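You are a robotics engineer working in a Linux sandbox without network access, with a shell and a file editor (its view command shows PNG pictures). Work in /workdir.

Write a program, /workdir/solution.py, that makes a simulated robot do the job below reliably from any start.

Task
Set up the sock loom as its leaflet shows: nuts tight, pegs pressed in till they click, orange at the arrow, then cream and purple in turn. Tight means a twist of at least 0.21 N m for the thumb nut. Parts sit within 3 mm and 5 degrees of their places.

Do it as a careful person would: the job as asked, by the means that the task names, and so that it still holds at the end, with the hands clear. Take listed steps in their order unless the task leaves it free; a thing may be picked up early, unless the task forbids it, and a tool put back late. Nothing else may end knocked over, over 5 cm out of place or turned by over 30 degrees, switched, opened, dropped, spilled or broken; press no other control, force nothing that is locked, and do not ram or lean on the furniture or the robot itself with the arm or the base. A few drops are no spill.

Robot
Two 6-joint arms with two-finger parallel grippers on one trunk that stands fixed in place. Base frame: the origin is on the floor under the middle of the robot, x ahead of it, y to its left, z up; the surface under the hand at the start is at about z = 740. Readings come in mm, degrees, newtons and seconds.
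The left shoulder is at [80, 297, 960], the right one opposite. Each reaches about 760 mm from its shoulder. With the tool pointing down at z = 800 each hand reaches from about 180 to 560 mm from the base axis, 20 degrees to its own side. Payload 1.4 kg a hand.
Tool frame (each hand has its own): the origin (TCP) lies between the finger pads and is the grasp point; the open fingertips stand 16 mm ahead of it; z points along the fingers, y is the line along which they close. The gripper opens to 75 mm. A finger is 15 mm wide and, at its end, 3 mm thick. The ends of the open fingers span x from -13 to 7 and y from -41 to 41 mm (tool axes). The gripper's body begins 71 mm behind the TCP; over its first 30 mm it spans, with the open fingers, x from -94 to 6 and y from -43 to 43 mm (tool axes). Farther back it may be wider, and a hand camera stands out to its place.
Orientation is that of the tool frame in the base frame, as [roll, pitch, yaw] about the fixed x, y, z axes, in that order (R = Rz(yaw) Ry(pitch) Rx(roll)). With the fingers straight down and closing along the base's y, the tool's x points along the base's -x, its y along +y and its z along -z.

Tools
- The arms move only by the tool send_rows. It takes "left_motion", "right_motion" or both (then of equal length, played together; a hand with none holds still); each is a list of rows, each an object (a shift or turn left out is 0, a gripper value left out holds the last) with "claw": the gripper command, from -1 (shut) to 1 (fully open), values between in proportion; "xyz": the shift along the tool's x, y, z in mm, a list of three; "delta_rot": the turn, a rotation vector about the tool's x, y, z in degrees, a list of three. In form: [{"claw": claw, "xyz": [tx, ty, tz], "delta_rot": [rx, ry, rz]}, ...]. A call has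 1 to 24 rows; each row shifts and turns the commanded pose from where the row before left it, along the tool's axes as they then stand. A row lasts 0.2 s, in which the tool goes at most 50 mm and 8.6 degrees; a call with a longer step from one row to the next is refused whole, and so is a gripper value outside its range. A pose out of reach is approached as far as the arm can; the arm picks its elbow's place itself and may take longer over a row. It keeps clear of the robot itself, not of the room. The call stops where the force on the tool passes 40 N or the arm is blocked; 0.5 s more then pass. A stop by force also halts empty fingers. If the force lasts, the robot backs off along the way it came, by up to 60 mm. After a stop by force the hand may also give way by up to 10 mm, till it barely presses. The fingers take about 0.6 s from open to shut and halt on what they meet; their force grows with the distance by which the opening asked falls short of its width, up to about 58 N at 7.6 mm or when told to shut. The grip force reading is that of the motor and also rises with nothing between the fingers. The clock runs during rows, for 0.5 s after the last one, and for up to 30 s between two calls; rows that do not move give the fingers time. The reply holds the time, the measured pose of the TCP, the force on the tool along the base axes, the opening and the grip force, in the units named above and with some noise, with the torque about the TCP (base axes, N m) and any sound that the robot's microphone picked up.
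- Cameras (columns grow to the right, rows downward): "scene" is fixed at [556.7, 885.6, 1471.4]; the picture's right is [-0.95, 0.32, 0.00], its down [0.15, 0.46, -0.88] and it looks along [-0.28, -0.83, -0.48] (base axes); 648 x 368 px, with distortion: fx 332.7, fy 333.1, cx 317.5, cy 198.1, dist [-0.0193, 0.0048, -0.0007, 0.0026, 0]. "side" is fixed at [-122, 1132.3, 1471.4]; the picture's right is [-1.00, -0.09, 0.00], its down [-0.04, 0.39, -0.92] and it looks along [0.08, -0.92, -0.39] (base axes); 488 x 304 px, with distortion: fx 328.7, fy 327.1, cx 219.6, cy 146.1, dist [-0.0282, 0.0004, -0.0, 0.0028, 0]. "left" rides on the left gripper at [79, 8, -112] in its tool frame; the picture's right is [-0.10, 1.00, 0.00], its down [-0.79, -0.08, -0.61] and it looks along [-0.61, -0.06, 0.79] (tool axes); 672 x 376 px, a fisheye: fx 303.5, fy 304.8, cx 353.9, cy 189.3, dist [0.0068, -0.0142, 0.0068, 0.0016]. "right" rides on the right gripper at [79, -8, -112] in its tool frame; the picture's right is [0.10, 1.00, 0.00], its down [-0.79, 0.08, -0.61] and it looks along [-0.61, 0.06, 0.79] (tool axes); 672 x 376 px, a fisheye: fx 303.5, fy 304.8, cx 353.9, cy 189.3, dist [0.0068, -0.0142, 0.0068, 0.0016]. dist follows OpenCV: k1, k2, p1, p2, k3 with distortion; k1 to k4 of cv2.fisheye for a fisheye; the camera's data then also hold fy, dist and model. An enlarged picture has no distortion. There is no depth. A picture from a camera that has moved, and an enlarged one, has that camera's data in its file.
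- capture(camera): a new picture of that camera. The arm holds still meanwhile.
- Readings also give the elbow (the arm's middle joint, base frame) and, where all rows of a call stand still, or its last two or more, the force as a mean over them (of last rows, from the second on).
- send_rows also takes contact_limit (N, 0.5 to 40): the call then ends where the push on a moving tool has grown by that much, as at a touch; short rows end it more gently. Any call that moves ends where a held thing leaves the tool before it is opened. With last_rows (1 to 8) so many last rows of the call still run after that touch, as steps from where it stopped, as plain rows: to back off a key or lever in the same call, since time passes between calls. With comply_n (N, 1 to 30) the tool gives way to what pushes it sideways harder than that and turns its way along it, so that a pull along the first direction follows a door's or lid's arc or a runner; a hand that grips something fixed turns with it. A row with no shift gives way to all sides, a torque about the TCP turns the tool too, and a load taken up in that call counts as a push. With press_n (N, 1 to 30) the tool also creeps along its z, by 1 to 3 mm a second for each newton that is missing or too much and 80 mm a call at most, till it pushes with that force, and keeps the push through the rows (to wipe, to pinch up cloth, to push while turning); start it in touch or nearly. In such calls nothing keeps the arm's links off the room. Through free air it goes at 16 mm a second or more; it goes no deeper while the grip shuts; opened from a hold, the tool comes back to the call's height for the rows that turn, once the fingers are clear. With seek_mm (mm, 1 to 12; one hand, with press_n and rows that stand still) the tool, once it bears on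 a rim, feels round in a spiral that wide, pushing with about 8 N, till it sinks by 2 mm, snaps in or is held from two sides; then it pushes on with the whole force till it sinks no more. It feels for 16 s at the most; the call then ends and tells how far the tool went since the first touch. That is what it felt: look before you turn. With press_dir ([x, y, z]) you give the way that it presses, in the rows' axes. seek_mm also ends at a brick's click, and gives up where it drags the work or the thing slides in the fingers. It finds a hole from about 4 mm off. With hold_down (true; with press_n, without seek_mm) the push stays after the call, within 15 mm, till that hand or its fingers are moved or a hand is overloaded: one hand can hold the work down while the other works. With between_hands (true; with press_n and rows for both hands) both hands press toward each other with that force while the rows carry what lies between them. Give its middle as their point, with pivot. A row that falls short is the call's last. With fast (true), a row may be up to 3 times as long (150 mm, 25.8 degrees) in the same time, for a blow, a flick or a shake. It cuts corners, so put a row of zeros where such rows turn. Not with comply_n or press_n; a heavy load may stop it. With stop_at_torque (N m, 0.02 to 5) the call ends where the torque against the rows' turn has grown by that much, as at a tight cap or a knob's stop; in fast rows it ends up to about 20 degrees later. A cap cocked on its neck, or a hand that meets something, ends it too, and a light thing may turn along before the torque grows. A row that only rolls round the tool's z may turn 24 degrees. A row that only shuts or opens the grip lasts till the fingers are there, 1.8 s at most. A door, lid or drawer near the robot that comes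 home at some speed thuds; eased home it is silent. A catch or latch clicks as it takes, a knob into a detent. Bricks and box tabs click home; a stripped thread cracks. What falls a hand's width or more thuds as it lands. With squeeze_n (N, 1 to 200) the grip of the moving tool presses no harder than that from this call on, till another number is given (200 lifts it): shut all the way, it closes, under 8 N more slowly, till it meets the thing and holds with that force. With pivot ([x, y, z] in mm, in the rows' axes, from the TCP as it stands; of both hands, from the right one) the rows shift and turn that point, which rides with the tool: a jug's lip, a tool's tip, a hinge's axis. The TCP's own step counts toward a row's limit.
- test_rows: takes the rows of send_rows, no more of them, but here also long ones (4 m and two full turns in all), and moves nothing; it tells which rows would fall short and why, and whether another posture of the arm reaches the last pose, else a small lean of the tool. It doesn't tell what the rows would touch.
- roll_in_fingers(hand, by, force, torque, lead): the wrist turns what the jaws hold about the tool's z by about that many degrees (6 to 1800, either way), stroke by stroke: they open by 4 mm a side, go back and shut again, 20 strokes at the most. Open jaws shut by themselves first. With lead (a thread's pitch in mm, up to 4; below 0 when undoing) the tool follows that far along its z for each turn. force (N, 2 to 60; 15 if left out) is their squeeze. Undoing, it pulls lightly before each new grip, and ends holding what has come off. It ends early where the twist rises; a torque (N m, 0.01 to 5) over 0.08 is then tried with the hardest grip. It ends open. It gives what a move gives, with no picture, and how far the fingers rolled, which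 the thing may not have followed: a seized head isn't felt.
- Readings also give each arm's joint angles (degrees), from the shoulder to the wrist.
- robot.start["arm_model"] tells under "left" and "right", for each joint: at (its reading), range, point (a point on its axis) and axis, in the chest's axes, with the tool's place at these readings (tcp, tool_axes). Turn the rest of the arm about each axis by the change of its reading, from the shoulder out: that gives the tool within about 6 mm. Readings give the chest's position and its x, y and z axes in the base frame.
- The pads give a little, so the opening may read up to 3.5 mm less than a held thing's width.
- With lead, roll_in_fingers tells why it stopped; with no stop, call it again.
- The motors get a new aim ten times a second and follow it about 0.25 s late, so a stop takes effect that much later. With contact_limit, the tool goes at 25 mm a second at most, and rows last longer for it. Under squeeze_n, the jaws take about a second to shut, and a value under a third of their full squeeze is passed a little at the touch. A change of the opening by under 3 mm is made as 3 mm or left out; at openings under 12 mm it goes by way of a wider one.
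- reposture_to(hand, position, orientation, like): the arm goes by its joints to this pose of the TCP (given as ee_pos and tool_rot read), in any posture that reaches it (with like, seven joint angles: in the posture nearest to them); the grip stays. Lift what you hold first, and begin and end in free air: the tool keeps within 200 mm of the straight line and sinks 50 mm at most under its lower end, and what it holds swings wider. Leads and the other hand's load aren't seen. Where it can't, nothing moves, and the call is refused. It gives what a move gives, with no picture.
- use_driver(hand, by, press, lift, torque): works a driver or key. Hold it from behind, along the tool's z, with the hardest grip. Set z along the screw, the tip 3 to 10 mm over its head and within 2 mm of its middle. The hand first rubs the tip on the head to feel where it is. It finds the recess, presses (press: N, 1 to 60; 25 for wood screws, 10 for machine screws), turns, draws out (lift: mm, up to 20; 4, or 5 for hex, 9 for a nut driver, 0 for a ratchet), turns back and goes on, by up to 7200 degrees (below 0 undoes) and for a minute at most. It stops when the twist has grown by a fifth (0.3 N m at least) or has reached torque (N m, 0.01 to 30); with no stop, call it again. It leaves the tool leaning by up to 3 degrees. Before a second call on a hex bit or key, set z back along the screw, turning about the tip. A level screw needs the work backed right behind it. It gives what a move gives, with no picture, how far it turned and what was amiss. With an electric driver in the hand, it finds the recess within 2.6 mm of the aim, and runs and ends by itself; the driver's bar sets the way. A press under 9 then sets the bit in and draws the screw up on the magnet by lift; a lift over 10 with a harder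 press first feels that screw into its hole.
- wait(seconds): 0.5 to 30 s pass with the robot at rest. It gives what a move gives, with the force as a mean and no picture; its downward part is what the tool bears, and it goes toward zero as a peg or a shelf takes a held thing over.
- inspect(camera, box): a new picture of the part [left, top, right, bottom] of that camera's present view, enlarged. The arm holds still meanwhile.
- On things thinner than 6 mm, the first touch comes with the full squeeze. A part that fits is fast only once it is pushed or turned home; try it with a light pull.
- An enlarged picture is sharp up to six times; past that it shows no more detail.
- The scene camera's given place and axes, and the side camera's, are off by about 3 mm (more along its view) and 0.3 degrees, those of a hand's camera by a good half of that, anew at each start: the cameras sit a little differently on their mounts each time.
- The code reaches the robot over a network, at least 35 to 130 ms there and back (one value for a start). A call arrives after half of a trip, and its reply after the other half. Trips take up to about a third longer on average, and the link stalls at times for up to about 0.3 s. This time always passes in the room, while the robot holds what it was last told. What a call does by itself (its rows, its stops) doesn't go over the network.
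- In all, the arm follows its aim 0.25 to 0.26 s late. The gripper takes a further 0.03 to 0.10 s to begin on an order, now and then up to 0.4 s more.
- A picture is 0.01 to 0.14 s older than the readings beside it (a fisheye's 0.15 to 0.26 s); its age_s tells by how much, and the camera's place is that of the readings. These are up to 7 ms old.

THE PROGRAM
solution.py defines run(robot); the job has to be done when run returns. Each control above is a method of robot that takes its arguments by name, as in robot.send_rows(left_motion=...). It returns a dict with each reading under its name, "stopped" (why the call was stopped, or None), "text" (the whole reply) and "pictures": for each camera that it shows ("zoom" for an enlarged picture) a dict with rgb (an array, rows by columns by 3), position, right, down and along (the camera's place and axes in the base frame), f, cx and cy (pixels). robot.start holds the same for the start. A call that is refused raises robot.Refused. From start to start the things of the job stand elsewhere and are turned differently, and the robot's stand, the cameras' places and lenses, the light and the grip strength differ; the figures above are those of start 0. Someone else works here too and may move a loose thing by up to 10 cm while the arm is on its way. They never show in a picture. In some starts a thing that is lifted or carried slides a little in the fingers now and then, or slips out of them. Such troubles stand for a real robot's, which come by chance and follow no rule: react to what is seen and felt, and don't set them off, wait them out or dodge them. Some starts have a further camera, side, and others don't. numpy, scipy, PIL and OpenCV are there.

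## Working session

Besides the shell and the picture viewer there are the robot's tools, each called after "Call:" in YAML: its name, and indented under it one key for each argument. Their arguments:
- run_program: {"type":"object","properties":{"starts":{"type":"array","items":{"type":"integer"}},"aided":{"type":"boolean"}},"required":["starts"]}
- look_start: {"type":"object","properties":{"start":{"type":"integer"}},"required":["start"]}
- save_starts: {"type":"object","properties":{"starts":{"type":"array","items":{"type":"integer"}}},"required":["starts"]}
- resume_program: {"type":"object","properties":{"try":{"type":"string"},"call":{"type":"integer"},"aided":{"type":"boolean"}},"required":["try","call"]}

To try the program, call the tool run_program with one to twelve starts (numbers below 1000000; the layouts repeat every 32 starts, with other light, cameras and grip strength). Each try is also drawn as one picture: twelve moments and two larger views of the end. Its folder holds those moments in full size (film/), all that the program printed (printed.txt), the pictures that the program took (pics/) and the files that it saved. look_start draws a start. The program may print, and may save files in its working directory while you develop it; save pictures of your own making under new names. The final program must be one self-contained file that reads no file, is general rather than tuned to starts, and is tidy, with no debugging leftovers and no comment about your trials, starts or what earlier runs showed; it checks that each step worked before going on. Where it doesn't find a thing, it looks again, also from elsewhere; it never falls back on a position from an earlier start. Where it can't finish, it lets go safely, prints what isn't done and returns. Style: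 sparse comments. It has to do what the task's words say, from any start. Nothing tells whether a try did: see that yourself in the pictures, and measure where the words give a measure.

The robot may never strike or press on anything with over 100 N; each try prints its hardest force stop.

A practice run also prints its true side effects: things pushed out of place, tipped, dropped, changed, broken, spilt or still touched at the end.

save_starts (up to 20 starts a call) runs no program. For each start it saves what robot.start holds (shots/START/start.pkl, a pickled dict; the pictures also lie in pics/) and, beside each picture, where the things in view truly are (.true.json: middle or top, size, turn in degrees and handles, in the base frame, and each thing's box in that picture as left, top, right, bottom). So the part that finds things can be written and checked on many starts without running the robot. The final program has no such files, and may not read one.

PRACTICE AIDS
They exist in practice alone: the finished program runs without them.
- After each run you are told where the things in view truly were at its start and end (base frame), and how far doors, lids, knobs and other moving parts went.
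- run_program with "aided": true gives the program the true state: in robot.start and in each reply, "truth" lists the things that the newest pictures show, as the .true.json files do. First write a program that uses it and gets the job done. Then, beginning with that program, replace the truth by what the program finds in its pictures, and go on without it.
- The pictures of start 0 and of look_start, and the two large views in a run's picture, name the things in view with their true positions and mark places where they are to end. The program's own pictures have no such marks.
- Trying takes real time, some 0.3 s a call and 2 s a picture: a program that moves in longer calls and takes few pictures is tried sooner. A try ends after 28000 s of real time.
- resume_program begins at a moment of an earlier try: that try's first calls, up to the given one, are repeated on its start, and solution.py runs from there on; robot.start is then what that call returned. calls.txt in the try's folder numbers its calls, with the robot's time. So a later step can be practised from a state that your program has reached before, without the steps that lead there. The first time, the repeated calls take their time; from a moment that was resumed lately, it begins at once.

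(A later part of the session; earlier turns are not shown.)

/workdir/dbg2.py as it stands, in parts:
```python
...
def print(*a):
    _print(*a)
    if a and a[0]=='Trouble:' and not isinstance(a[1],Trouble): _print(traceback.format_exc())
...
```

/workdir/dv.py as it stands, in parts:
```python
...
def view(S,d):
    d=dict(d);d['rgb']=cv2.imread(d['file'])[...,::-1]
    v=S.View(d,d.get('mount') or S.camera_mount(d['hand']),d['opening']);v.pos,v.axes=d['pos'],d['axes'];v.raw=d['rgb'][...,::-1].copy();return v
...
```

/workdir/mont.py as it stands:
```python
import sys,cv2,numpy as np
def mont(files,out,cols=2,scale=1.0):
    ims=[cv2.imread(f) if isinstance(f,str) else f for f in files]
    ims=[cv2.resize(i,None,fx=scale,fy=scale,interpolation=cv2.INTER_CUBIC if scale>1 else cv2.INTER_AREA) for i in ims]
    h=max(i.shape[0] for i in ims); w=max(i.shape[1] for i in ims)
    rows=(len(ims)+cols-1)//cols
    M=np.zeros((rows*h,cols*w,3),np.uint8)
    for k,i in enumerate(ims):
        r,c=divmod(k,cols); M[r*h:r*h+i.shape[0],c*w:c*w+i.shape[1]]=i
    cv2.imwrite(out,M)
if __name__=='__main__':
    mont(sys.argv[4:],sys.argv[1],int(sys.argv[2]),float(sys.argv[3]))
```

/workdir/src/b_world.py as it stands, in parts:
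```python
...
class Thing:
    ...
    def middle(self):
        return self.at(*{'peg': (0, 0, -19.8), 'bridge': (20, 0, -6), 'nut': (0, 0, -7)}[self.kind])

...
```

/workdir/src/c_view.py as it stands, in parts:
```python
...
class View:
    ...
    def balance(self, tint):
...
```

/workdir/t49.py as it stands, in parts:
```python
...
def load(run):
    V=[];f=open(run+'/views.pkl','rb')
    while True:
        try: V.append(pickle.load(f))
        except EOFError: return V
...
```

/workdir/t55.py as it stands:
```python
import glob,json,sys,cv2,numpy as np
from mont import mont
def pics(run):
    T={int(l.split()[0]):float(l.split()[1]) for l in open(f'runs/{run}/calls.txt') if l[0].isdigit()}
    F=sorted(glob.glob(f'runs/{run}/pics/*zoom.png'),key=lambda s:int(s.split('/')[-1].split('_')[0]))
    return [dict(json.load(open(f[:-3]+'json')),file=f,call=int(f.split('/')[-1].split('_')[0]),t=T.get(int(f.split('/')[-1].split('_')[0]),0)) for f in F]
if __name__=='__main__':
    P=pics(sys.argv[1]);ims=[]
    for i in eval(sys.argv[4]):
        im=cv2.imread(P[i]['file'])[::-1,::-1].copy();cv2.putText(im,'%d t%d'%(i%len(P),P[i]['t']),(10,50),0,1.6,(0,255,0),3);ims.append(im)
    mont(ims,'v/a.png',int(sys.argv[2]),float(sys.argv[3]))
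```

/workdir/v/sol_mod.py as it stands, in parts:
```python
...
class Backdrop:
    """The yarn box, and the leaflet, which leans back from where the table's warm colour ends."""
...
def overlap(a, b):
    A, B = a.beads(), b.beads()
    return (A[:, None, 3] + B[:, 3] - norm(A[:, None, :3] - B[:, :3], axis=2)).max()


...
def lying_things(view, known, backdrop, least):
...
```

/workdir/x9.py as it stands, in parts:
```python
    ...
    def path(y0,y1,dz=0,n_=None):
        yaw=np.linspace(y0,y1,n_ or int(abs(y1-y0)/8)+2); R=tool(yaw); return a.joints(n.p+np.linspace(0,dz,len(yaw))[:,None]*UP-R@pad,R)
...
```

```bash
cd /workdir && cat > t61.py <<'E'
import sys,numpy as np,dv
sys.path.insert(0,'v');import sol_mod as S, sol_old as O
np.set_printoptions(precision=0,suppress=True,linewidth=200)
for run in sys.argv[1:]:
    V=dv.load(run);diffs=[]
    for d in V[9:90]:
        if d['holes']<0 or d['tag'] not in('survey','take','recover','lay',''): continue
        v=dv.view(S,d);v.balance(d['tint']);new=v.like['orange'];O.View.balance(v,d['tint'])
        diffs.append((float(((new-v.like['orange'])*v.free>.5).sum()),d['n']))
    out=[]
    for px,n in sorted(diffs)[::-1][:8]:
        if px<200: break
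        v=dv.view(S,V[n]);v.balance(V[n]['tint'])
        known=[S.Thing(*t) for t in V[n]['things']]
        for t in S.lying_things(v,[],S.Backdrop(),S.LEAST):
            if t.colour=='orange' and not any(k.colour=='orange' and S.overlap(k,t)>3 for k in known): out.append((n,t.middle(),round(float(t.score),2),[(k.kind,round(float(k.score),2)) for k in known if S.overlap(k,t)>5]))
    print(run,[int(p) for p,_ in sorted(diffs)[::-1][:8]],out,flush=True)
E
R=($(ls runs | grep ^044)); time (OMP_NUM_THREADS=1 python3 t61.py ${R[@]:0:6} > v/o1.txt 2>&1 & OMP_NUM_THREADS=1 python3 t61.py ${R[@]:6} > v/o2.txt 2>&1; wait); cat v/o1.txt v/o2.txt
cat > t62.py <<'E'
import glob,sys,cv2
from mont import mont
from t55 import pics
ims=[]
for d in sorted(glob.glob('runs/%s_start*'%sys.argv[1])):
    C=[l.split() for l in open(d+'/calls.txt') if l[0].isdigit()];k=0;ev=[];last=0
    for i,c in enumerate(C):
        if c[3]=='inspect': k+=1;last=i
        if i>8 and c[3]=='reposture_to' and C[i+1][3]=='reposture_to': ev.append((k-1,float(c[1]),i-last))
    T=[l.strip()[9:50] for l in open(d+'/printed.txt') if 'stopped' in l or 'reach' in l]
    print(d,ev,T)
    if any('stopped' in t for t in T):
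        P=pics(d[5:])
        for k,t,n in ev:
            im=cv2.resize(cv2.imread(P[k]['file'])[::-1,::-1],(672,672));cv2.putText(im,'%s v%d +%d'%(d[14:],k,n),(10,50),0,1.6,(0,255,0),3);ims.append(im)
mont(ims,'v/a.png',4,.5)
E
python3 t62.py 045
```

```text
044_start2048 [1077, 10, 0, 0, 0, 0, 0, 0] []
044_start2051 [2020, 1092, 743, 742, 647, 549, 162, 52] []
044_start2055 [274, 155, 148, 101, 0, 0, 0, 0] []
044_start2056 [1435, 1334, 622, 162, 76, 35, 30, 18] []
044_start2057 [1818, 1345, 1190, 821, 756, 459, 234, 210] []
044_start2062 [1658, 380, 29, 9, 8, 8, 6, 5] []
044_start2063 [242, 0, 0, 0, 0, 0, 0, 0] []
044_start2064 [411, 0, 0, 0, 0, 0, 0, 0] []
044_start2067 [1, 0, 0, 0, 0, 0, 0, 0] []
044_start2071 [0, 0, 0, 0, 0, 0, 0, 0] []
044_start2073 [606, 570, 4, 0, 0, 0, 0, 0] []
044_start2075 [925, 99, 2, 0, 0, 0, 0, 0] []
runs/045_start28 [(85, 1194.5, 121), (176, 1762.7, 2), (360, 3388.2, 13)] ['stopped in row 6 (right hand): the held t', 'stopped in row 2 (left hand): the force o', 'stopped in row 19 (right hand): the held ']
runs/045_start29 [(55, 897.3, 8), (60, 1136.8, 92)] ['the pose is out of reach', 'the pose is out of reach']
runs/045_start30 [(113, 1698.3, 12)] ['stopped in row 19 (right hand): the held ']
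runs/045_start3073 [] []
runs/045_start3075 [] []
runs/045_start3077 [(54, 458.9, 2)] ['stopped in row 4 (left hand): the held th']
runs/045_start3080 [(108, 1586.1, 11)] ['stopped in row 2 (left hand): the held th']
runs/045_start3085 [(81, 1227.4, 15), (213, 2596.0, 9)] ['stopped in row 5 (left hand): the held th', 'stopped in row 6 (right hand): the held t']
runs/045_start3092 [] []
runs/045_start3094 [(178, 2426.5, 11)] ['stopped in row 1 (right hand): the held t']
runs/045_start3096 [(99, 1412.1, 8)] ['stopped in row 6 (right hand): the held t']
runs/045_start31 [(38, 291.6, 8)] ['the pose is out of reach']
real	0m48.860s
user	1m6.601s
sys	0m1.064s
```

View /workdir/v/a.png

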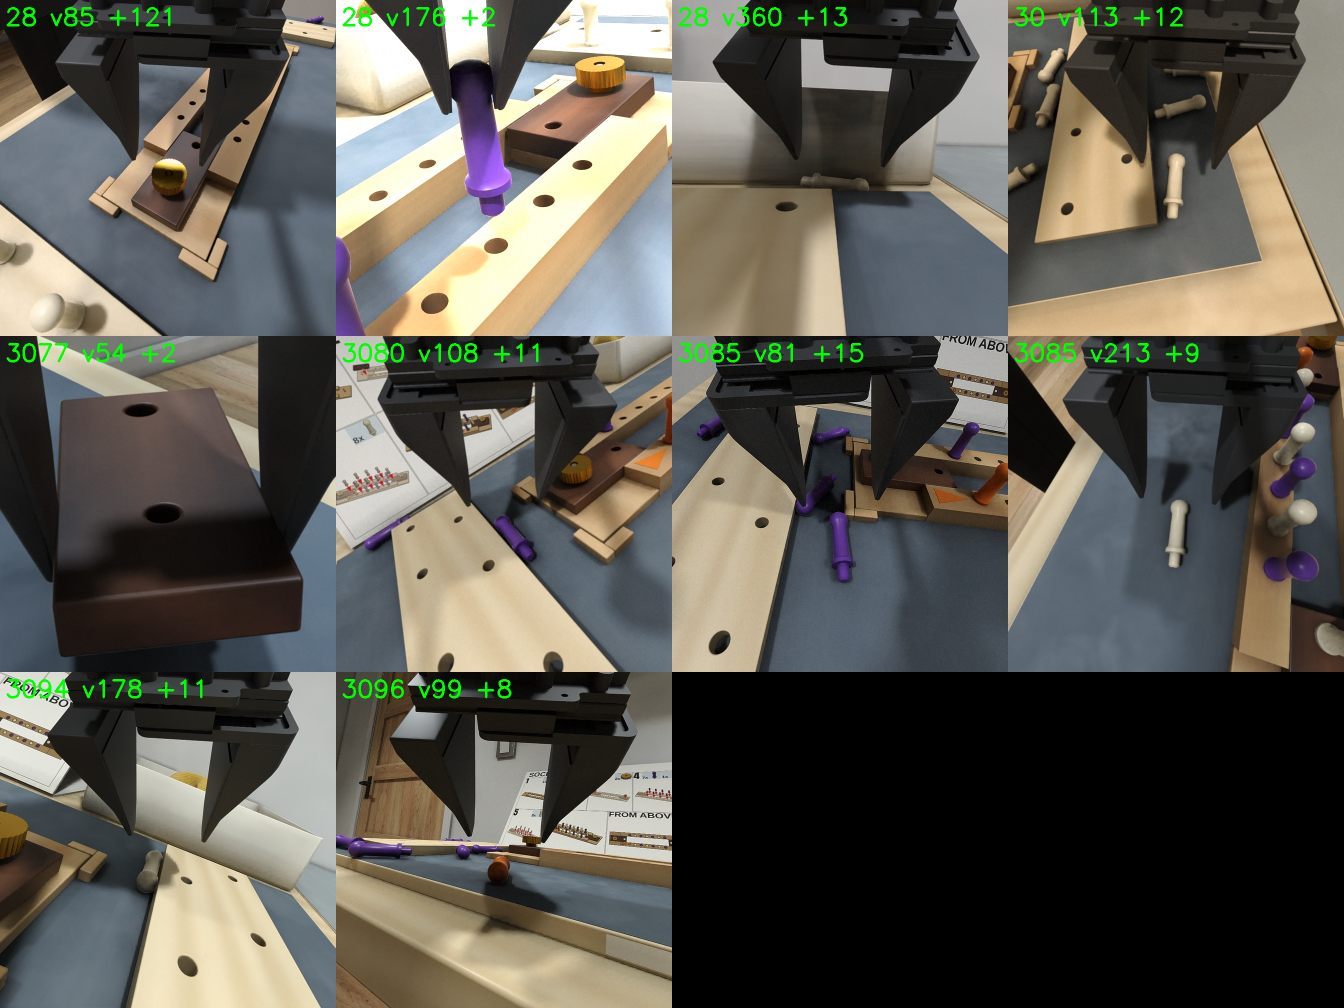

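```bash
cd /workdir && python3 t55.py 045_start28 5 0.4 "[175,177,178,179,180]+list(range(361,381))"; grep -n -E " 17(5[5-9]|6[0-9]|7[0-5])\.[0-9] s" runs/045_start28/calls.txt | tr '\n' ';'; python3 - <<'E'
import dv,numpy as np
np.set_printoptions(precision=1,suppress=True)
V=dv.load('045_start28');d=V[175];print(d['hand'],d['q'],d['tool'][0])
E
```

```text
890:890 1758.1 s send_rows;891:891 1759.7 s send_rows;892:892 1759.9 s inspect;893:893 1760.1 s inspect;894:894 1760.2 s inspect;895:895 1761.8 s send_rows;896:896 1762.7 s reposture_to;897:897 1763.5 s reposture_to;898:898 1766.4 s send_rows;899:899 1768.6 s send_rows;900:900 1770.5 s send_rows;901:901 1771.3 s reposture_to;left [44.1 55.1 60.8 24.8 91.6 -1.3] [-43.6 -22.  840. ]
```

View /workdir/v/a.png

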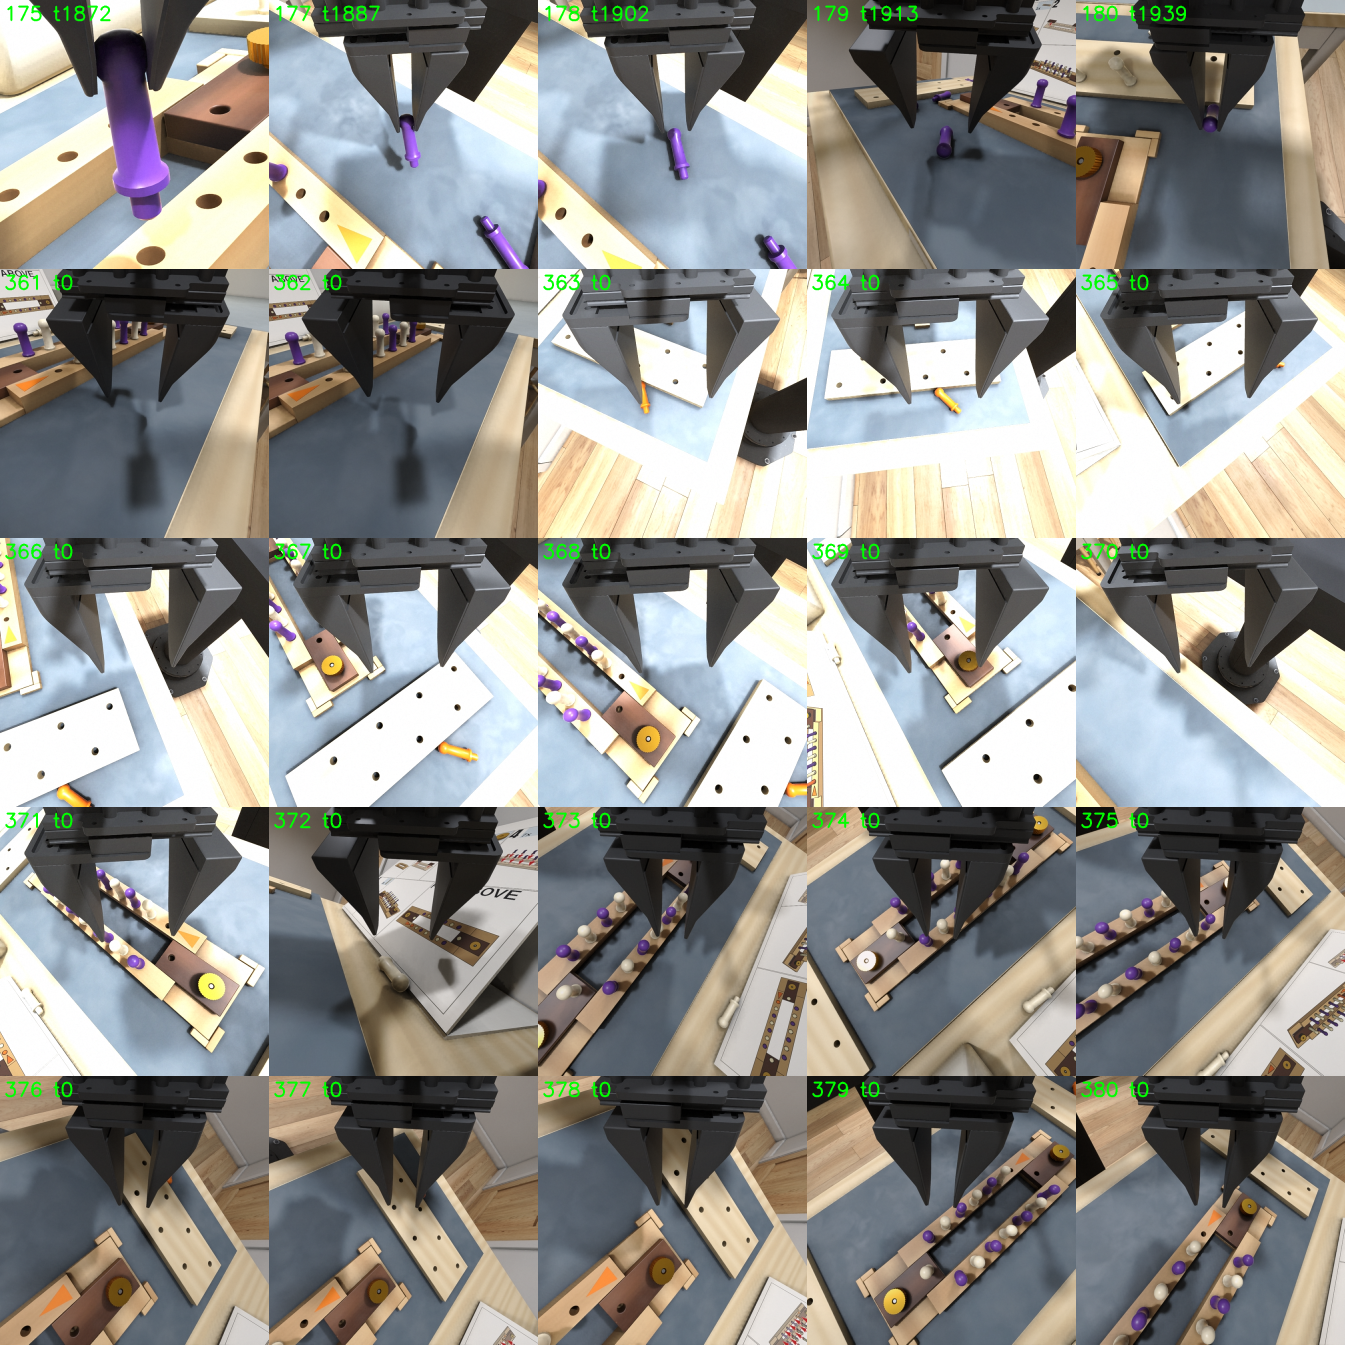

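```bash
cd /workdir && ls && cat build.sh && diff -r src old/src_045; cmp solution.py old/solution_045.py; wc -l src/*.py
```

```text
__pycache__
an1.py
an2.py
an3.py
arm0.py
build.sh
cal0.py
dbg.py
dbg2.py
ds.py
dv.py
f1.py
f2.py
f3.py
f4.py
f5.py
f6.py
f7.py
f8.py
kin.py
lg.py
mont.py
old
ortho.py
p1.py
p2.py
p3.py
p4.py
ph.py
pics
pk.py
pl.py
runs
shots
solution.py
src
start0
t1.py
t10.py
t11.py
t12.py
t13.py
t14.py
t15.py
t16.py
t17.py
t18.py
t19.py
t2.py
t20.py
t21.py
t22.py
t23.py
t24.py
t25.py
t26.py
t27.py
t28.py
t29.py
t3.py
t30.py
t31.py
t32.py
t33.py
t34.py
t35.py
t36.py
t37.py
t38.py
t39.py
t4.py
t40.py
t41.py
t42.py
t43.py
t44.py
t45.py
t46.py
t47.py
t48.py
t49.py
t5.py
t50.py
t51.py
t52.py
t53.py
t54.py
t55.py
t56.py
t57.py
t58.py
t59.py
t6.py
t60.py
t61.py
t62.py
t7.py
t8.py
t9.py
truth.py
v
vw.py
x10.py
x11.py
x12.py
x13.py
x14.py
x20.py
x21.py
x22.py
x23.py
x7.py
x8.py
x9.py
xc.py
xl.py
#!/bin/sh
cd /workdir; cat src/*.py "$@" > solution.py; python3 -m py_compile solution.py
diff -r src/b_world.py old/src_045/b_world.py
57c57
<         self.fixed, self.trust, self.plain = False, 1, False
---
>         self.fixed, self.trust = False, 1
diff -r src/c_view.py old/src_045/c_view.py
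43c43
<         warm, glare = red - blue, ramp(self.rgb[..., 0], 225, 250) * (0.25 + 0.35 * ramp(blue, -0.4, -0.55))
---
>         warm, glare = red - blue, 0.25 * ramp(self.rgb[..., 0], 225, 250)
diff -r src/d_find.py old/src_045/d_find.py
5d4
< FAINT = 0.33  # enough to keep something that was once plainly seen
diff -r src/g_job.py old/src_045/g_job.py
129c129
<             same = [t for t in rivals if alike(t, thing)]
---
>             same = [t.trust for t in rivals if alike(t, thing)]
132,133c132
<                 thing.trust = min(3, 1 + max([t.trust for t in same], default=0))
<                 thing.plain = thing.score > 0.75 or any(t.plain for t in same)
---
>                 thing.trust = min(3, 1 + max(same, default=0))
138,141c137
<             if coloured(view, thing) < 0.6:
<                 thing.trust = 0
<             elif not thing.plain or fit(view, thing, (2, 2, 0.4), (1.5, 1.5, 3)).score < FAINT:
<                 thing.trust -= 1
---
>             thing.trust -= 1 if coloured(view, thing) > 0.6 else 3
   145 src/a_kin.py
   164 src/b_world.py
   180 src/c_view.py
   268 src/d_find.py
   385 src/e_arm.py
   233 src/f_plan.py
   670 src/g_job.py
  2045 total
```

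Call:
look_start:
  start: 28

```text
time_s: 0.0
left_ee_pos: [295.3, 266.2, 994.2]
left_tool_rot: [179.5, 0.3, 179.6]
left_ft_force: [0.5, 0.2, -0.6]
left_torque: [0.0, 0.0, 0.02]
left_width: 74.9
left_grasp_force: 0.1
left_joint angles: [7.3, 1.8, 0.0, 99.5, 78.5, 90.5, 6.9]
left_elbow: [88.0, 296.1, 1223.9]
right_ee_pos: [299.8, -397.0, 1003.2]
right_tool_rot: [-179.5, -1.4, 179.2]
right_ft_force: [-0.5, 0.3, -0.1]
right_torque: [0.0, 0.03, 0.0]
right_width: 74.9
right_grasp_force: 0.1
right_joint angles: [-18.5, 7.3, 0.0, 91.8, 82.1, 90.9, -17.7]
right_elbow: [111.2, -317.0, 1222.0]
chest position: [0.0, -0.1, 959.9]
chest axes: [[1.0, 0.0, 0.0], [0.0, 1.0, 0.0], [0.0, 0.0, 1.0]]
pictures: runs/047_start28/pics/000_scene.png, runs/047_start28/pics/000_right.png, runs/047_start28/pics/000_left.png, runs/047_start28/pics/000_side.png
```

```bash
cd /workdir && grep -n "searches" src/*.py && sed -n 115,260p src/g_job.py
```

```text
src/g_job.py:43:        self.searches = dict.fromkeys(PLACES, 0)
src/g_job.py:123:        least = {colour: LEAST[colour] * max(0.8, 1 - 0.07 * count) for colour, count in self.searches.items()}
src/g_job.py:170:        self.searches[colour] += 1
src/g_job.py:171:        self.survey((1, -1)[(colour == 'cream') == self.searches[colour] % 2], 260)
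src/g_job.py:611:            overdue = turn > 2 * len(PLACES[colour]) + 4 and turn % 6 == 0 and self.searches[colour] < 4
src/g_job.py:620:            elif self.searches[colour] < 10:
        if self.arm.held:
            raised.append(self.arm.held.carried(*self.arm.pose()))
        screens = view.project(np.vstack([STUDS] + [t.beads()[:, :3] for t in raised if t.colour]))

        def screened(thing, reach):
            return norm(screens - view.project(thing.middle()), axis=1).min() < reach * view.scale(thing.middle())

        missing = [t for t in lying if shown[t] == 1 and not screened(t, 25)]
        least = {colour: LEAST[colour] * max(0.8, 1 - 0.07 * count) for colour, count in self.searches.items()}
        for thing in lying_things(view, [t for t in lying if shown[t] > 0.7], self.backdrop, least):
            mirage = hidden(view, thing.beads()[:, :3], [t for t in raised if t.colour in (None, thing.colour)], 1).mean() > 0.4
            if mirage or screened(thing, 7) or any(overlap(t, thing) > 5 for t in raised if t.fixed):
                continue
            rivals = [t for t in self.things if t in lying and overlap(t, thing) > 5]
            same = [t for t in rivals if alike(t, thing)]
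            missing = [t for t in missing if t not in rivals]
            if same or all(thing.score > t.score - 0.05 or shown[t] == 1 and norm(t.middle() - thing.middle()) > 7 for t in rivals):
                thing.trust = min(3, 1 + max([t.trust for t in same], default=0))
                thing.plain = thing.score > 0.75 or any(t.plain for t in same)
                thing.refused = sum((t.refused for t in rivals if t.colour == thing.colour), ())
                self.forget(rivals)
                self.things.append(thing)
        for thing in missing:
            if coloured(view, thing) < 0.6:
                thing.trust = 0
            elif not thing.plain or fit(view, thing, (2, 2, 0.4), (1.5, 1.5, 3)).score < FAINT:
                thing.trust -= 1
        self.forget([t for t in missing if t.trust < 1])

    def scan(self, targets, distance=310):
        views = []
        for target in targets:
            patch = target + np.stack(grid((-55, 0, 55), (-55, 0, 55), [0]), -1)
            if views and np.any([v.sees(patch) & (unit(v.pos - patch)[:, 2] > 0.8) for v in views], 0).all():
                continue
            arms = sorted(self.arms, key=lambda arm: norm((arm.base() - target)[:2]) - 170 * (arm is self.arm))
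            for arm, away in itertools.product(arms, (distance, 0.8 * distance)):
                q = arm.viewpoint(target, away, self.rng)
                if q is not None:
                    self.use(arm)
                    arm.travel(q)
                    views.append(self.observe())
                    break
        return views

    def survey(self, side, distance=310):
        self.scan([np.array([x, side * y, 757.0]) + self.rng.uniform(-1, 1, 3) * [310 - distance, 310 - distance, 0] / 2
                   for y in (400, 290, 180, 60) for x in (-165, -50, 75)], distance)

    def search(self, near):
        offsets = [(0, 0, 0), (-75, -75, 0), (75, -75, 0), (75, 75, 0), (-75, 75, 0)]
        self.scan(np.clip(near + np.array(offsets), (-190, -440, 757), (110, 410, 757)), 280)

    def seek(self, colour):
        """Surveys one half from nearer; with each such search, weaker matches of this colour count."""
        self.searches[colour] += 1
        self.survey((1, -1)[(colour == 'cream') == self.searches[colour] % 2], 260)

    def confirm(self, thing):
        """Looks again at something seen only once, with holes in view to place it by, and forgets it unless it shows."""
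        spot, known = thing.middle(), self.lying()
        for share, distance in ((0.3, 260), (0.6, 310), (0, 240)):
            self.scan([spot + share * (nearest(HOLES, spot) - spot)], distance)
            again = [t for t in self.loose(thing.colour) if t not in known and norm(t.middle() - spot) < 20]
            for other in again:
                other.trust = max(2, other.trust)
            if again:
                break
        self.forget([thing])

    # -- choosing

    def fitting(self, arm, thing):
        key = arm.hand, thing.colour, thing.refused
        if key not in self.fitters:
            self.fitters[key] = fitter(arm, thing.colour, self.places_for(thing))
        return self.fitters[key]

    def choose(self, arm, thing, direct, like=None, limit=np.inf):
        """The cheapest grasp from which the thing can be fitted directly, or else just moved."""
        grasp = grasps(thing, direct)
        grasp = some(grasp, grasp.cost < limit)
        failures = sum(np.exp(-(apart(grasp, p, R) / 2) ** 2) for hand, p, R in self.failed if hand == arm.hand)
        cost = grasp.cost + np.where(failures < 1.7 + arm.daring / 2, 7 * failures, np.inf)
        cost = cost + effort(arm, grasp.p, grasp.R, grasp.opening, target=thing)
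        if thing.kind == 'peg' and in_loom(thing):
            cost = cost + (lever(grasp.R, PEG_PAD) / 35) ** 2
        elif direct and np.isfinite(cost).any():
            ok = np.argsort(cost)[:min(np.isfinite(cost).sum(), 250)]
            cost, rest = np.full(len(cost), np.inf), cost[ok] + self.fitting(arm, thing)(thing, some(grasp, ok))
            cost[ok] = rest
        stay = 0 if like is None else 4 * apart(grasp, like.p, like.R)
        return some(grasp._replace(cost=cost), (cost + stay).argmin())

    def best_rest(self, arm, held, grasp):
        """Where to lay the thing down so that one of the arms can fit it from there."""
        cost, p, R, lying = rests(arm, held, grasp.by_head, grasp.opening)
        middle = np.mean([other.base()[1] for other in self.arms])
        best = np.inf, None, None, None
        for k in np.argsort(cost + 2.5 * self.rng.gumbel(size=len(cost)))[:50]:
            if cost[k] < best[0]:
                there = lying.carried(p[k], R[k])
                onward = min(self.choose(other, there, True, limit=1.5).cost for other in self.arms)
                total = cost[k] + min(onward, 60 + abs(there.p[1] - middle) / 20)
                best = min(best, (total, p[k], R[k], lying), key=lambda option: option[0])
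        return best

    def plan(self, things, to_fit):
        """A good way to take one of these things: the arm, the thing, the grasp and whether it is fitted from that."""
        def rank(way):
            grasp, arm, thing = way
            return grasp.cost + (arm is not self.arm) - 5 * min(thing.score, 0.8) - 5 * bool(thing.refused) + 3 * thing.doubtful()

        self.fitters.clear()
        for grasp, arm, thing in sorted([(self.choose(arm, t, to_fit), arm, t) for t in things for arm in self.arms], key=rank):
            cost, direct = grasp.cost, to_fit
            for carrier in self.arms if to_fit and cost > 22 and not in_loom(thing) else ():
                carry = self.choose(carrier, thing, False)
                if carry.cost + 12 < cost:
                    total = carry.cost + self.best_rest(carrier, in_hand(thing, carry), carry)[0] + 6 + 5 * self.relays
                    if total < cost:
                        cost, grasp, arm, direct = total, carry, carrier, False
            if np.isfinite(cost):
                return arm, thing, grasp, direct
        return None

    def advance(self, colour):
        """Fits one thing of this colour, brings one to where it can be fitted from, or clears the way for one."""
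        things = [t for t in self.loose(colour) if in_loom(t)] or self.loose(colour)
        seats = [seated(colour, spot) for spot in self.open_places(colour)]
        blockers = self.beside(seats, 2) or [t for t in self.waiting() if colour in PEG_COLOURS and fenced_in(t)]
        neighbours = self.beside(things + seats, 20)
        for daring, choice in ((0, blockers), (1.5, blockers), (0, things), (1.5, things), (0, neighbours), (3, things)):
            for arm in self.arms:
                arm.daring = max(daring, min(3, self.relays // 2 * 1.5))
            way = self.plan(choice, choice is things)
            if way:
                break
        else:
            self.forget([t for t in things if not t.standing()])
            self.failed.clear()
            raise Trouble('no %s can be taken' % NAMES[colour])
        arm, thing, grasp, direct = way
        if thing.doubtful():
            return self.confirm(thing)
        arm.daring += 0.7
```

```bash
cd /workdir && sed -n 260,670p src/g_job.py
```

```text
        arm.daring += 0.7
        self.take(arm, thing, grasp, direct)
        self.relays = self.relays + 1 if choice is things and not direct else 0
        if in_loom(thing):
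            arm.heard = ''
            arm.grip(0)
            if self.seat(nearest(PEG_HOLES, thing.p)):
                return
        else:
            arm.rise(14, step=4)
            arm.rise(16)
        if not direct:
            self.lay()
        elif thing.kind == 'peg':
            self.fit_peg()
        else:
            self.fit_on_stud()

    # -- handling

    def take(self, arm, thing, grasp, direct):
        self.use(arm)
        arm.sync()
        for _ in range(4):
            self.grasp = grasp
            if abs(arm.opening - max(grasp.opening, HOVER_OPENING)) > 3:
                arm.grip(max(grasp.opening, HOVER_OPENING))
            arm.travel(arm.joints(grasp.p + HOVER * UP, grasp.R))
            self.observe()
            near = [t for t in self.loose(thing.colour) if norm(t.middle() - thing.middle()) < 25 and in_loom(t) == in_loom(thing)]
            if near:
                thing = min(near, key=lambda t: norm(t.middle() - thing.middle()))
            if not near or thing.doubtful():
                self.forget([thing] * (not near))
                raise Trouble('the %s is not where it was' % NAMES[thing.colour])
            grasp = self.choose(arm, thing, direct, grasp)
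            if not np.isfinite(grasp.cost):
                raise Trouble('the %s cannot be taken as planned' % NAMES[thing.colour])
            if apart(grasp, self.grasp.p, self.grasp.R) < 1.6:
                break
        else:
            raise Trouble('no steady plan for the grasp')
        self.grasp = grasp
        arm.line(grasp.p + 17 * UP, grasp.R, step=8, claw=grasp.opening)
        arm.settle(grasp.p + 17 * UP, grasp.R, PEG_PAD, tol=1.0, tries=3)
        arm.line(grasp.p + 0.7 * UP, grasp.R, step=2.5)
        if norm(arm.settle(grasp.p, grasp.R, PEG_PAD, tol=0.9, tries=3)[:3]) > 4:
            raise Trouble('the fingers do not get down')
        p, R = arm.pose()
        if grasp.dip > 1:  # tilted fingers scoop the thing towards the lower one
            arm.line(p - (grasp.dip + 2.5) * UP - 1.5 * grasp.dip * np.sign(R[2, 1]) * R[:, 1], R, step=2)
            arm.grip(grasp.width + 7)
        arm.grip(grasp.width - 8 if grasp.width > 20 else 0, 18)  # a miss must not shove the thing far
        p[2] = arm.pose()[0][2]
        if abs(arm.opening - grasp.width) > 1.7:
            raise Trouble('the fingers did not shut on the %s' % NAMES[thing.colour])
        self.forget([thing])
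        arm.held = in_hand(thing, grasp._replace(p=p, R=R))

    def check_load(self, depth_sd=0.2):
        arm = self.arm
        swings, sure, least = (range(-45, 91, 15), 0.91, 0.82) if arm.held.kind == 'peg' else ((-14, 0, 14), 0.85, CLEAR_FIT)
        if arm.measure(depth_sd=depth_sd) < sure and arm.measure(swings, 2.0) < least:
            raise Trouble('the %s is not to be made out in the fingers' % NAMES[arm.held.colour])

    def release(self, opening):
        self.arm.held = None
        self.arm.grip(opening)
        self.arm.rise(HOVER)

    def lay(self):
        arm = self.arm
        cost, p, R, lying = self.best_rest(arm, arm.held, self.grasp)
        if not np.isfinite(cost):
            raise Trouble('there is no room to lay it down')
        turn = logm(arm.held.R @ lying.R.T)
        path = np.array([p + R @ (lying.foot() - lying.moved(lying.p, expm(turn * t) @ lying.R).foot()) for t in np.linspace(1, 0, 10)])
        arm.travel(arm.joints(path[0] + 20 * UP, R))
        self.observe()
        arm.line(path[0] + 8 * UP, R, step=6)
        if norm(turn) > 0.03:
            arm.grip(0, 8)
        arm.line(path[0] + UP, R, step=2.5)
        arm.follow(arm.joints(path + 0.7 * UP, np.broadcast_to(R, (len(path), 3, 3))))
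        self.things.append(lying.carried(*arm.pose()))
        self.release(self.grasp.opening)
        self.observe()

    def swipe(self, goal):
        arm = self.arm
        path, R, out, gain = plan_swipe(arm, goal)
        arm.travel(arm.joints(path[0] + 7 * out + 16 * UP, R))
        self.observe()
        arm.grip(0, 5)
        arm.line(path[0] + 7 * out + UP, R, step=3)
        arm.settle(path[0] + 7 * out, R, PEG_PAD, tol=1.0, tries=2)
        path = np.vstack([path[0] + 3 * out, path])
        ahead = np.outer(np.linspace(0, 3, len(path)).clip(0, 1), arm.strain(arm.held.foot(), -0.6 * out))
        arm.follow(arm.joints(path, np.broadcast_to(R, (len(path), 3, 3))), ahead)
        arm.settle(path[-1], R, PEG_PAD, tol=1.2, tries=2)
        arm.line(path[-1] + 5 * out, R, step=3)
        arm.grip(0)
        arm.held = arm.held.swung(gain)
        arm.rise(25)
        found = arm.measure(np.linspace(-gain, 15 * np.sign(gain), 7), 2.0) > CLEAR_FIT
        if not found or swing(arm.held) < -22:
            arm.held = arm.held.swung(END_ON - swing(arm.held) if gain > 0 else 0)
            raise Trouble('the peg is not to be made out in the fingers')

    def aim(self, last):
        """Swings the peg until a hole can take it; gives that hole and the hand's yaw, or None if none is in reach."""
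        arm, holes = self.arm, self.places_for(self.arm.held)
        for swipes in range(5):
            cost, yaw = insertions(arm, holes, arm.held.p, [swing(arm.held)])
            swiped = swipe_costs(insertions(arm, holes, arm.held.p, PEG_LEANS)[0].min(0))
            if cost.min() < swiped.min() + 3 + 2 * swipes or not np.isfinite(swiped.min()) or swipes == 4:
                break
            self.swipe(PEG_LEANS[swiped.argmin()])
        k = np.argmin(cost[:, 0] - [2 * np.array_equal(hole, last) for hole in holes])
        return (holes[k], yaw[k, 0]) if np.isfinite(cost[k, 0]) else (None, None)

    def fit_peg(self):
        arm, hole, offset, slid = self.arm, None, np.zeros(2), bool(self.arm.held.refused)
        for attempt in range(12):
            last, (hole, yaw) = hole, self.aim(hole)
            if hole is None:
                return self.lay()
            again, b = np.array_equal(hole, last), swing(arm.held)
            R = arm.upright(tool(yaw, b))
            arm.travel(arm.joints(hole + (15 if again else 21) * UP - R @ arm.held.foot(), R), claw=0, squeeze_n=200)
            view = arm.look()
            self.check_load(2.0 if slid else 0.2)
            if abs(swing(arm.held) - b) > 6:
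                continue
            spot = min([hole] + list(view.on_plane(dark_spots(view)[:, :2], RAIL_Z)), key=lambda P: 2.5 if P is hole else norm(P - hole))
            offset = offset * again + (attempt > 2) * self.rng.normal(0, 0.5, 2)
            off = self.enter(spot, yaw, offset)
            slid = off is None
            if off is not None:
                offset = np.clip(0.6 * offset - (0.3, 0.5) * np.clip(off[:2], -3, 3), -1.6, 1.6)
                arm.rise(RAIL_Z + 12 - arm.tip()[2], step=4)
            elif self.seat(spot, RAIL_Z - arm.tip()[2]):
                return
        raise Trouble('the peg does not go in')

    def slide_in(self, mark, R, offset, way, tilt):
        """Lands the held thing tilted and short of the mark, drags it along way so that it dips in, and straightens it."""
        arm, t = self.arm, np.linspace(0, 1, 5)[1:, None]
        tip, leaning = arm.held.foot(), expm(np.radians(tilt) * (1 - np.vstack([0, t]))) @ R
        start = mark + offset - 2 * way - leaning[0] @ tip
        arm.line(start + 8 * UP, leaning[0], step=6, rest=0)
        arm.line(start + 3 * UP, leaning[0], step=2.5)
        arm.settle(start + 3 * UP, leaning[0], tip, tol=0.7, weights=(1, 1, 0.5, 0.3, 0.3, 0.1), tries=4)
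        arm.line(start - 2 * UP, leaning[0], step=2)
        drag = arm.joints(start - 2 * UP + t * (6 * way - 2 * UP), leaning[[0] * 4])
        straighten = arm.joints(mark + (1 - t) * offset - (4 + 3 * t) * UP + (4 - 3 * t) * way - leaning[1:] @ tip, leaning[1:])
        arm.follow(np.vstack([drag, straighten]), arm.strain(tip, -2 * UP))

    def enter(self, hole, yaw, offset):
        """Tries the peg's tip in the hole; gives how far off it is, unless it sank."""
        arm, axes = self.arm, rot('z', yaw)
        arm.heard = ''
        self.slide_in(hole, arm.upright(tool(yaw, swing(arm.held))), axes[:, :2] @ offset, -axes[:, 0], -8 * axes[:, 1])
        held, view = arm.held, arm.look()
        seen = arm.measure(view=view) > 0.6
        off = (arm.tip() - hole) @ axes
        arm.held = arm.held if off[2] > -5 else held
        dipped = seen and off[2] < -1.7 and abs(off[1]) < 2 and -2 < off[0] < 4.5
        return None if 'snap' in arm.heard or dipped or off[2] < -7 and norm(off[:2]) < 3.5 else off

    def press(self, hole, forces, sway=0.0):
        """Pushes harder and harder until the peg clicks or strays; gives the depth of its tip once the push is off."""
        arm = self.arm
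        tip, R, force = arm.held.foot(), arm.pose()[1], 0
        with contextlib.suppress(Trouble):
            for force in np.minimum(forces, 18 / np.abs(arm.strain(tip, UP)).max()) if 'snap' not in arm.heard else ():
                arm.push(tip, force, sway)
                off, tilt = arm.tip() - hole, norm(logm(arm.pose()[1] @ R.T))
                if 'snap' in arm.heard or tilt > 0.2 or norm(off[:2]) > 5 + force / 3 or off[2] < -16 - force / 2:
                    break
            arm.push(tip, force / 3)
        arm.push(tip, 0)
        return RAIL_Z - arm.tip()[2]

    def seat(self, hole, start=0.0):
        """Presses the peg home from this depth, or leaves it standing for a fresh grip. False if it has come out again."""
        def wedged():
            return not dropped and max(3, start + 1.5) < depth < 18

        arm, key, dropped = self.arm, tuple(nearest(PEG_HOLES, hole)), start > 7
        depth = self.press(hole, (4, 8, 12, 16, 20))
        if wedged() and 'snap' not in arm.heard:
            depth = self.press(hole, (14, 22, 31), min(1.8 + 1.6 * self.presses.count(key), 5))
        clicked = 'snap' in arm.heard
        self.presses += [key] * bool(depth > 3)
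        hopeless = not clicked and depth > 7 and (self.presses.count(key) > 7 or len(arm.held.refused) > 4)
        if not clicked and not hopeless and arm.draws_out(wedged()):
            arm.held.refused += (part(hole),) * bool(dropped or 8 < depth < 14)
            self.presses = [other for other in self.presses if other != key]
            self.fitters.clear()
            return False
        peg = self.leave(hole, clicked or hopeless)
        self.unclicked += [peg] * bool(hopeless)
        self.release(25)
        return True

    def leave(self, hole, for_good):
        peg = peg_in(hole + 3 * UP * (not for_good), self.arm.held.colour, 0.5)
        peg.refused, peg.fixed = self.arm.held.refused, for_good
        self.things.append(peg)
        return peg

    def fit_on_stud(self):
        arm, kind, colour = self.arm, self.arm.held.kind, self.arm.held.colour
        arm.grip(0)
        self.check_load(2.0)
        studs, P, poses = zip(*[(stud, p, R) for stud in self.open_places(colour) for p, R in seatings(colour, stud)])
        turned = np.array(poses) @ arm.held.R.T
        cost = effort(arm, P - turned @ arm.held.p, turned, self.grasp.opening, (4, 14))
        if not np.isfinite(cost.min()):
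            raise Trouble('the %s cannot be brought to a stud' % kind)
        stud, pose, ahead = studs[cost.argmin()], poses[cost.argmin()], np.array([1.0, 0, 0])

        def hand(height, twist=3.0):
            R = rot('z', np.sign(stud[1]) * np.asarray(twist)) @ pose @ arm.held.R.T
            return stud + np.multiply.outer(height, UP) - R @ arm.held.foot(), R

        for attempt in range(24):
            if attempt % 3 == 0:
                arm.travel(arm.joints(*hand(14 if attempt else 20)))
                arm.look()
                self.check_load()
            aside = 1.5 * ahead + rot('z', 90 + 137.5 * attempt) @ ahead * 0.9 * np.sqrt(attempt % 12)
            self.slide_in(stud, hand(0)[1], aside, ahead, np.array([0, -3 if kind == 'bridge' else -7, 0]))
            if arm.tip()[2] < stud[2] - 4.5 and norm((arm.tip() - stud)[:2]) < 6:
                break
            arm.rise(stud[2] + 8 - arm.tip()[2], step=4)
        else:
            raise Trouble('the %s does not go onto the stud' % kind)
        if kind == 'bridge':
            self.drop_between_rails(hand)
        arm.push(arm.held.foot(), 3)
        arm.push(arm.held.foot(), 0)
        self.fix(seated(colour, stud))
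        self.release(self.grasp.opening)

    def drop_between_rails(self, hand):
        """Rests the bridge's high edge on the far rail and twists it off."""
        arm = self.arm
        for start, end in ((3, -2), (5, -3), (3, -5), (7, 0), (2, -7), (5, -5)):
            arm.line(*hand(-10, start), step=3)
            heights = np.r_[-12, -14, -16, [-17.5] * 7, -19, -20.5, -22, -23.5]
            twists = np.r_[[start] * 3, np.linspace(start, end, 7), np.linspace(end, (start + end) / 2, 4)]
            with contextlib.suppress(Trouble):
                arm.follow(arm.joints(*hand(heights, twists)), np.outer(ramp(heights, -11, -17), arm.strain(arm.held.foot(), -2 * UP)))
            if arm.held.carried(*arm.pose()).at(60, 0, -12)[2] < RAIL_Z - 3.5:
                return
            arm.rise(RAIL_Z + 4 - arm.tip()[2], step=3)
        raise Trouble('the bridge does not go between the rails')

    def tighten(self, stud):
        nut = next(t for t in self.things if t.fixed and t.kind == 'nut' and norm((t.p - stud)[:2]) < 6)
        arm = max(self.arms, key=lambda arm: strokes(arm, stud + UP)[0])
        _, turns, pad = strokes(arm, stud + UP)
        if turns is None:
            raise Trouble('the nut is out of reach')
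        self.use(arm)
        turns = rot('z', -np.arange(0, 10 * len(turns) - 9, STROKE_STEP / 2)) @ turns[0]

        def joints(steps, lift=0.0):
            return arm.joints(nut.p + (lift - 5) * UP - turns[steps] @ pad, turns[steps])

        arm.grip(44)
        arm.travel(joints(0, 25))
        arm.look()
        arm.line(nut.p - 5 * UP - turns[0] @ pad, turns[0], step=3)
        readings, total, strained = [], 0, 6 * (nut.p[2] < NUT_LOW)
        while total < 12 * 360:
            arm.settle(nut.p - 5 * UP - turns[0] @ pad, turns[0], pad, tol=1.4, tries=3)
            arm.grip(0, 48 if strained else 28)
            if not 22 < arm.opening < 31:
                if total == 0 and arm.opening < 10:
                    self.forget([nut])
                raise Trouble('the fingers missed the nut')
            k = 0
            while k < len(turns) - 2:
                steps = np.arange(k, min(k + (2 if strained else 11 if nut.p[2] < NUT_LOW else 25), len(turns)), 1 if strained else 2)[1:]
                turned = (steps[-1] - k) * STROKE_STEP / 2
                nut.p[2] = max(NUT_TOP, nut.p[2] - turned / 360)
                arm.follow(joints(steps), slack=10, rest=1)
                k, total = steps[-1], total + turned
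                twist = arm.twist - (np.percentile(readings, 40) if len(readings) > 4 else 0.15)
                if twist > TIGHT and strained:
                    self.tight.append(tuple(stud))
                    nut.p[2] = NUT_TOP
                    arm.play([arm.motor], rest=2)
                    return self.release(44)
                if twist > 0.12 and not strained:
                    arm.grip(0, 48)
                strained = 6 if twist > 0.12 else max(strained - 1, 0)
                readings += [arm.twist] * (not strained)
            arm.grip(44)
            arm.sync()
            arm.follow(joints(np.r_[k:0:-2, 0]))
        raise Trouble('the nut does not tighten')

    def recover(self):
        arm = self.arm
        arm.sync()
        self.fitters.clear()
        near = arm.pose()[0] if self.grasp is None or arm.held else self.grasp.p
        if self.grasp is not None:
            self.failed.append((arm.hand, self.grasp.p, self.grasp.R))
        if arm.held and arm.opening > 5:
            held = arm.held.carried(*arm.pose())
            if not over_loom(held.foot()) or arm.draws_out():
                arm.rise(12, step=3)
                arm.rise(12)
                arm.sync()
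                return self.lay()
            if in_loom(held):
                self.leave(nearest(PEG_HOLES, held.foot()), 'snap' in arm.heard)
            elif held.kind != 'peg' and norm((nearest(STUDS, held.p) - held.p)[:2]) < 6:
                self.fix(seated(held.colour, nearest(STUDS, held.p)))
        self.release(max(arm.opening + 7 * (arm.opening < 54), 22))
        arm.sync()
        self.search(near)

    def attempt(self, action, *arguments):
        """Runs one step, and after trouble gets the hand empty and clear again. False once the job cannot go on."""
        if self.arm.held or self.arm.clock > TIME_LIMIT:
            return False
        for step in [lambda: action(*arguments)] + [self.recover] * 4:
            try:
                step()
                break
            except Exception as trouble:
                print('Trouble:', trouble)
        self.grasp = None
        return True

    def get_ready(self):
        for arm in self.arms:
            arm.sync()
        for arm in self.arms:
            self.use(arm)
            arm.calibrate()

    def complete(self, colour):
        """Fills all places of this colour; tells whether that worked."""
        for turn in range(6 * len(PLACES[colour]) + 20):
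            overdue = turn > 2 * len(PLACES[colour]) + 4 and turn % 6 == 0 and self.searches[colour] < 4
            slack = [stud for stud in STUDS if colour == 'brass' and tuple(stud) not in self.tight
                     and not any(np.array_equal(stud, place) for place in self.open_places(colour))]
            if slack:
                step = self.tighten, slack[0]
            elif not self.open_places(colour):
                return True
            elif self.loose(colour) and not overdue:
                step = self.advance, colour
            elif self.searches[colour] < 10:
                step = self.seek, colour
            else:
                break
            if not self.attempt(*step):
                break
        return False

    def review(self):
        """Looks over the loom and reopens the place of any peg whose hole shows empty."""
        for y in (-80, 80):
            for view in self.scan([np.array([0.0, y, RAIL_Z])], 270):
                spots = view.on_plane(dark_spots(view)[:, :2], RAIL_Z)
                empty = [spot for spot in spots if hole_shade(view, spot, np.eye(3), 4.2) < 0.6]
                self.forget([t for t in self.things if t.fixed and t.kind == 'peg' and any(norm((spot - t.p)[:2]) < 2 for spot in empty)])

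    def work(self):
        for _ in range(3):
            try:
                self.get_ready()
                break
            except Exception as trouble:
                print('Trouble:', trouble)
        else:
            return
        for side in (-1, 1):
            self.attempt(self.survey, side)
        for colour in list(PLACES) * 2:
            if len(self.loose(colour)) < len(PLACES[colour]):
                self.attempt(self.seek, colour)
        if self.complete('brown') and self.complete('brass'):
            for colour in PEG_COLOURS:
                self.complete(colour)
            self.attempt(self.review)
            for colour in PEG_COLOURS:
                self.complete(colour)

    def finish(self):
        arm = self.arm
        for step in ([lambda: self.release(arm.opening + 12)] if arm.held else []) + [lambda: arm.travel(PARK)]:
                step()
        missing = ['%d x %s not fitted' % (len(self.open_places(c)), NAMES[c]) for c in PLACES if self.open_places(c)]
        missing += ['a thumb nut not tight'] * (2 - len(self.tight)) + ['a %s did not click' % NAMES[t.colour] for t in self.unclicked]
        print('Not done: ' + '; '.join(missing) if missing else 'The loom is set up.')


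def run(robot):
    job = Job(robot)
    job.work()
    job.finish()
```

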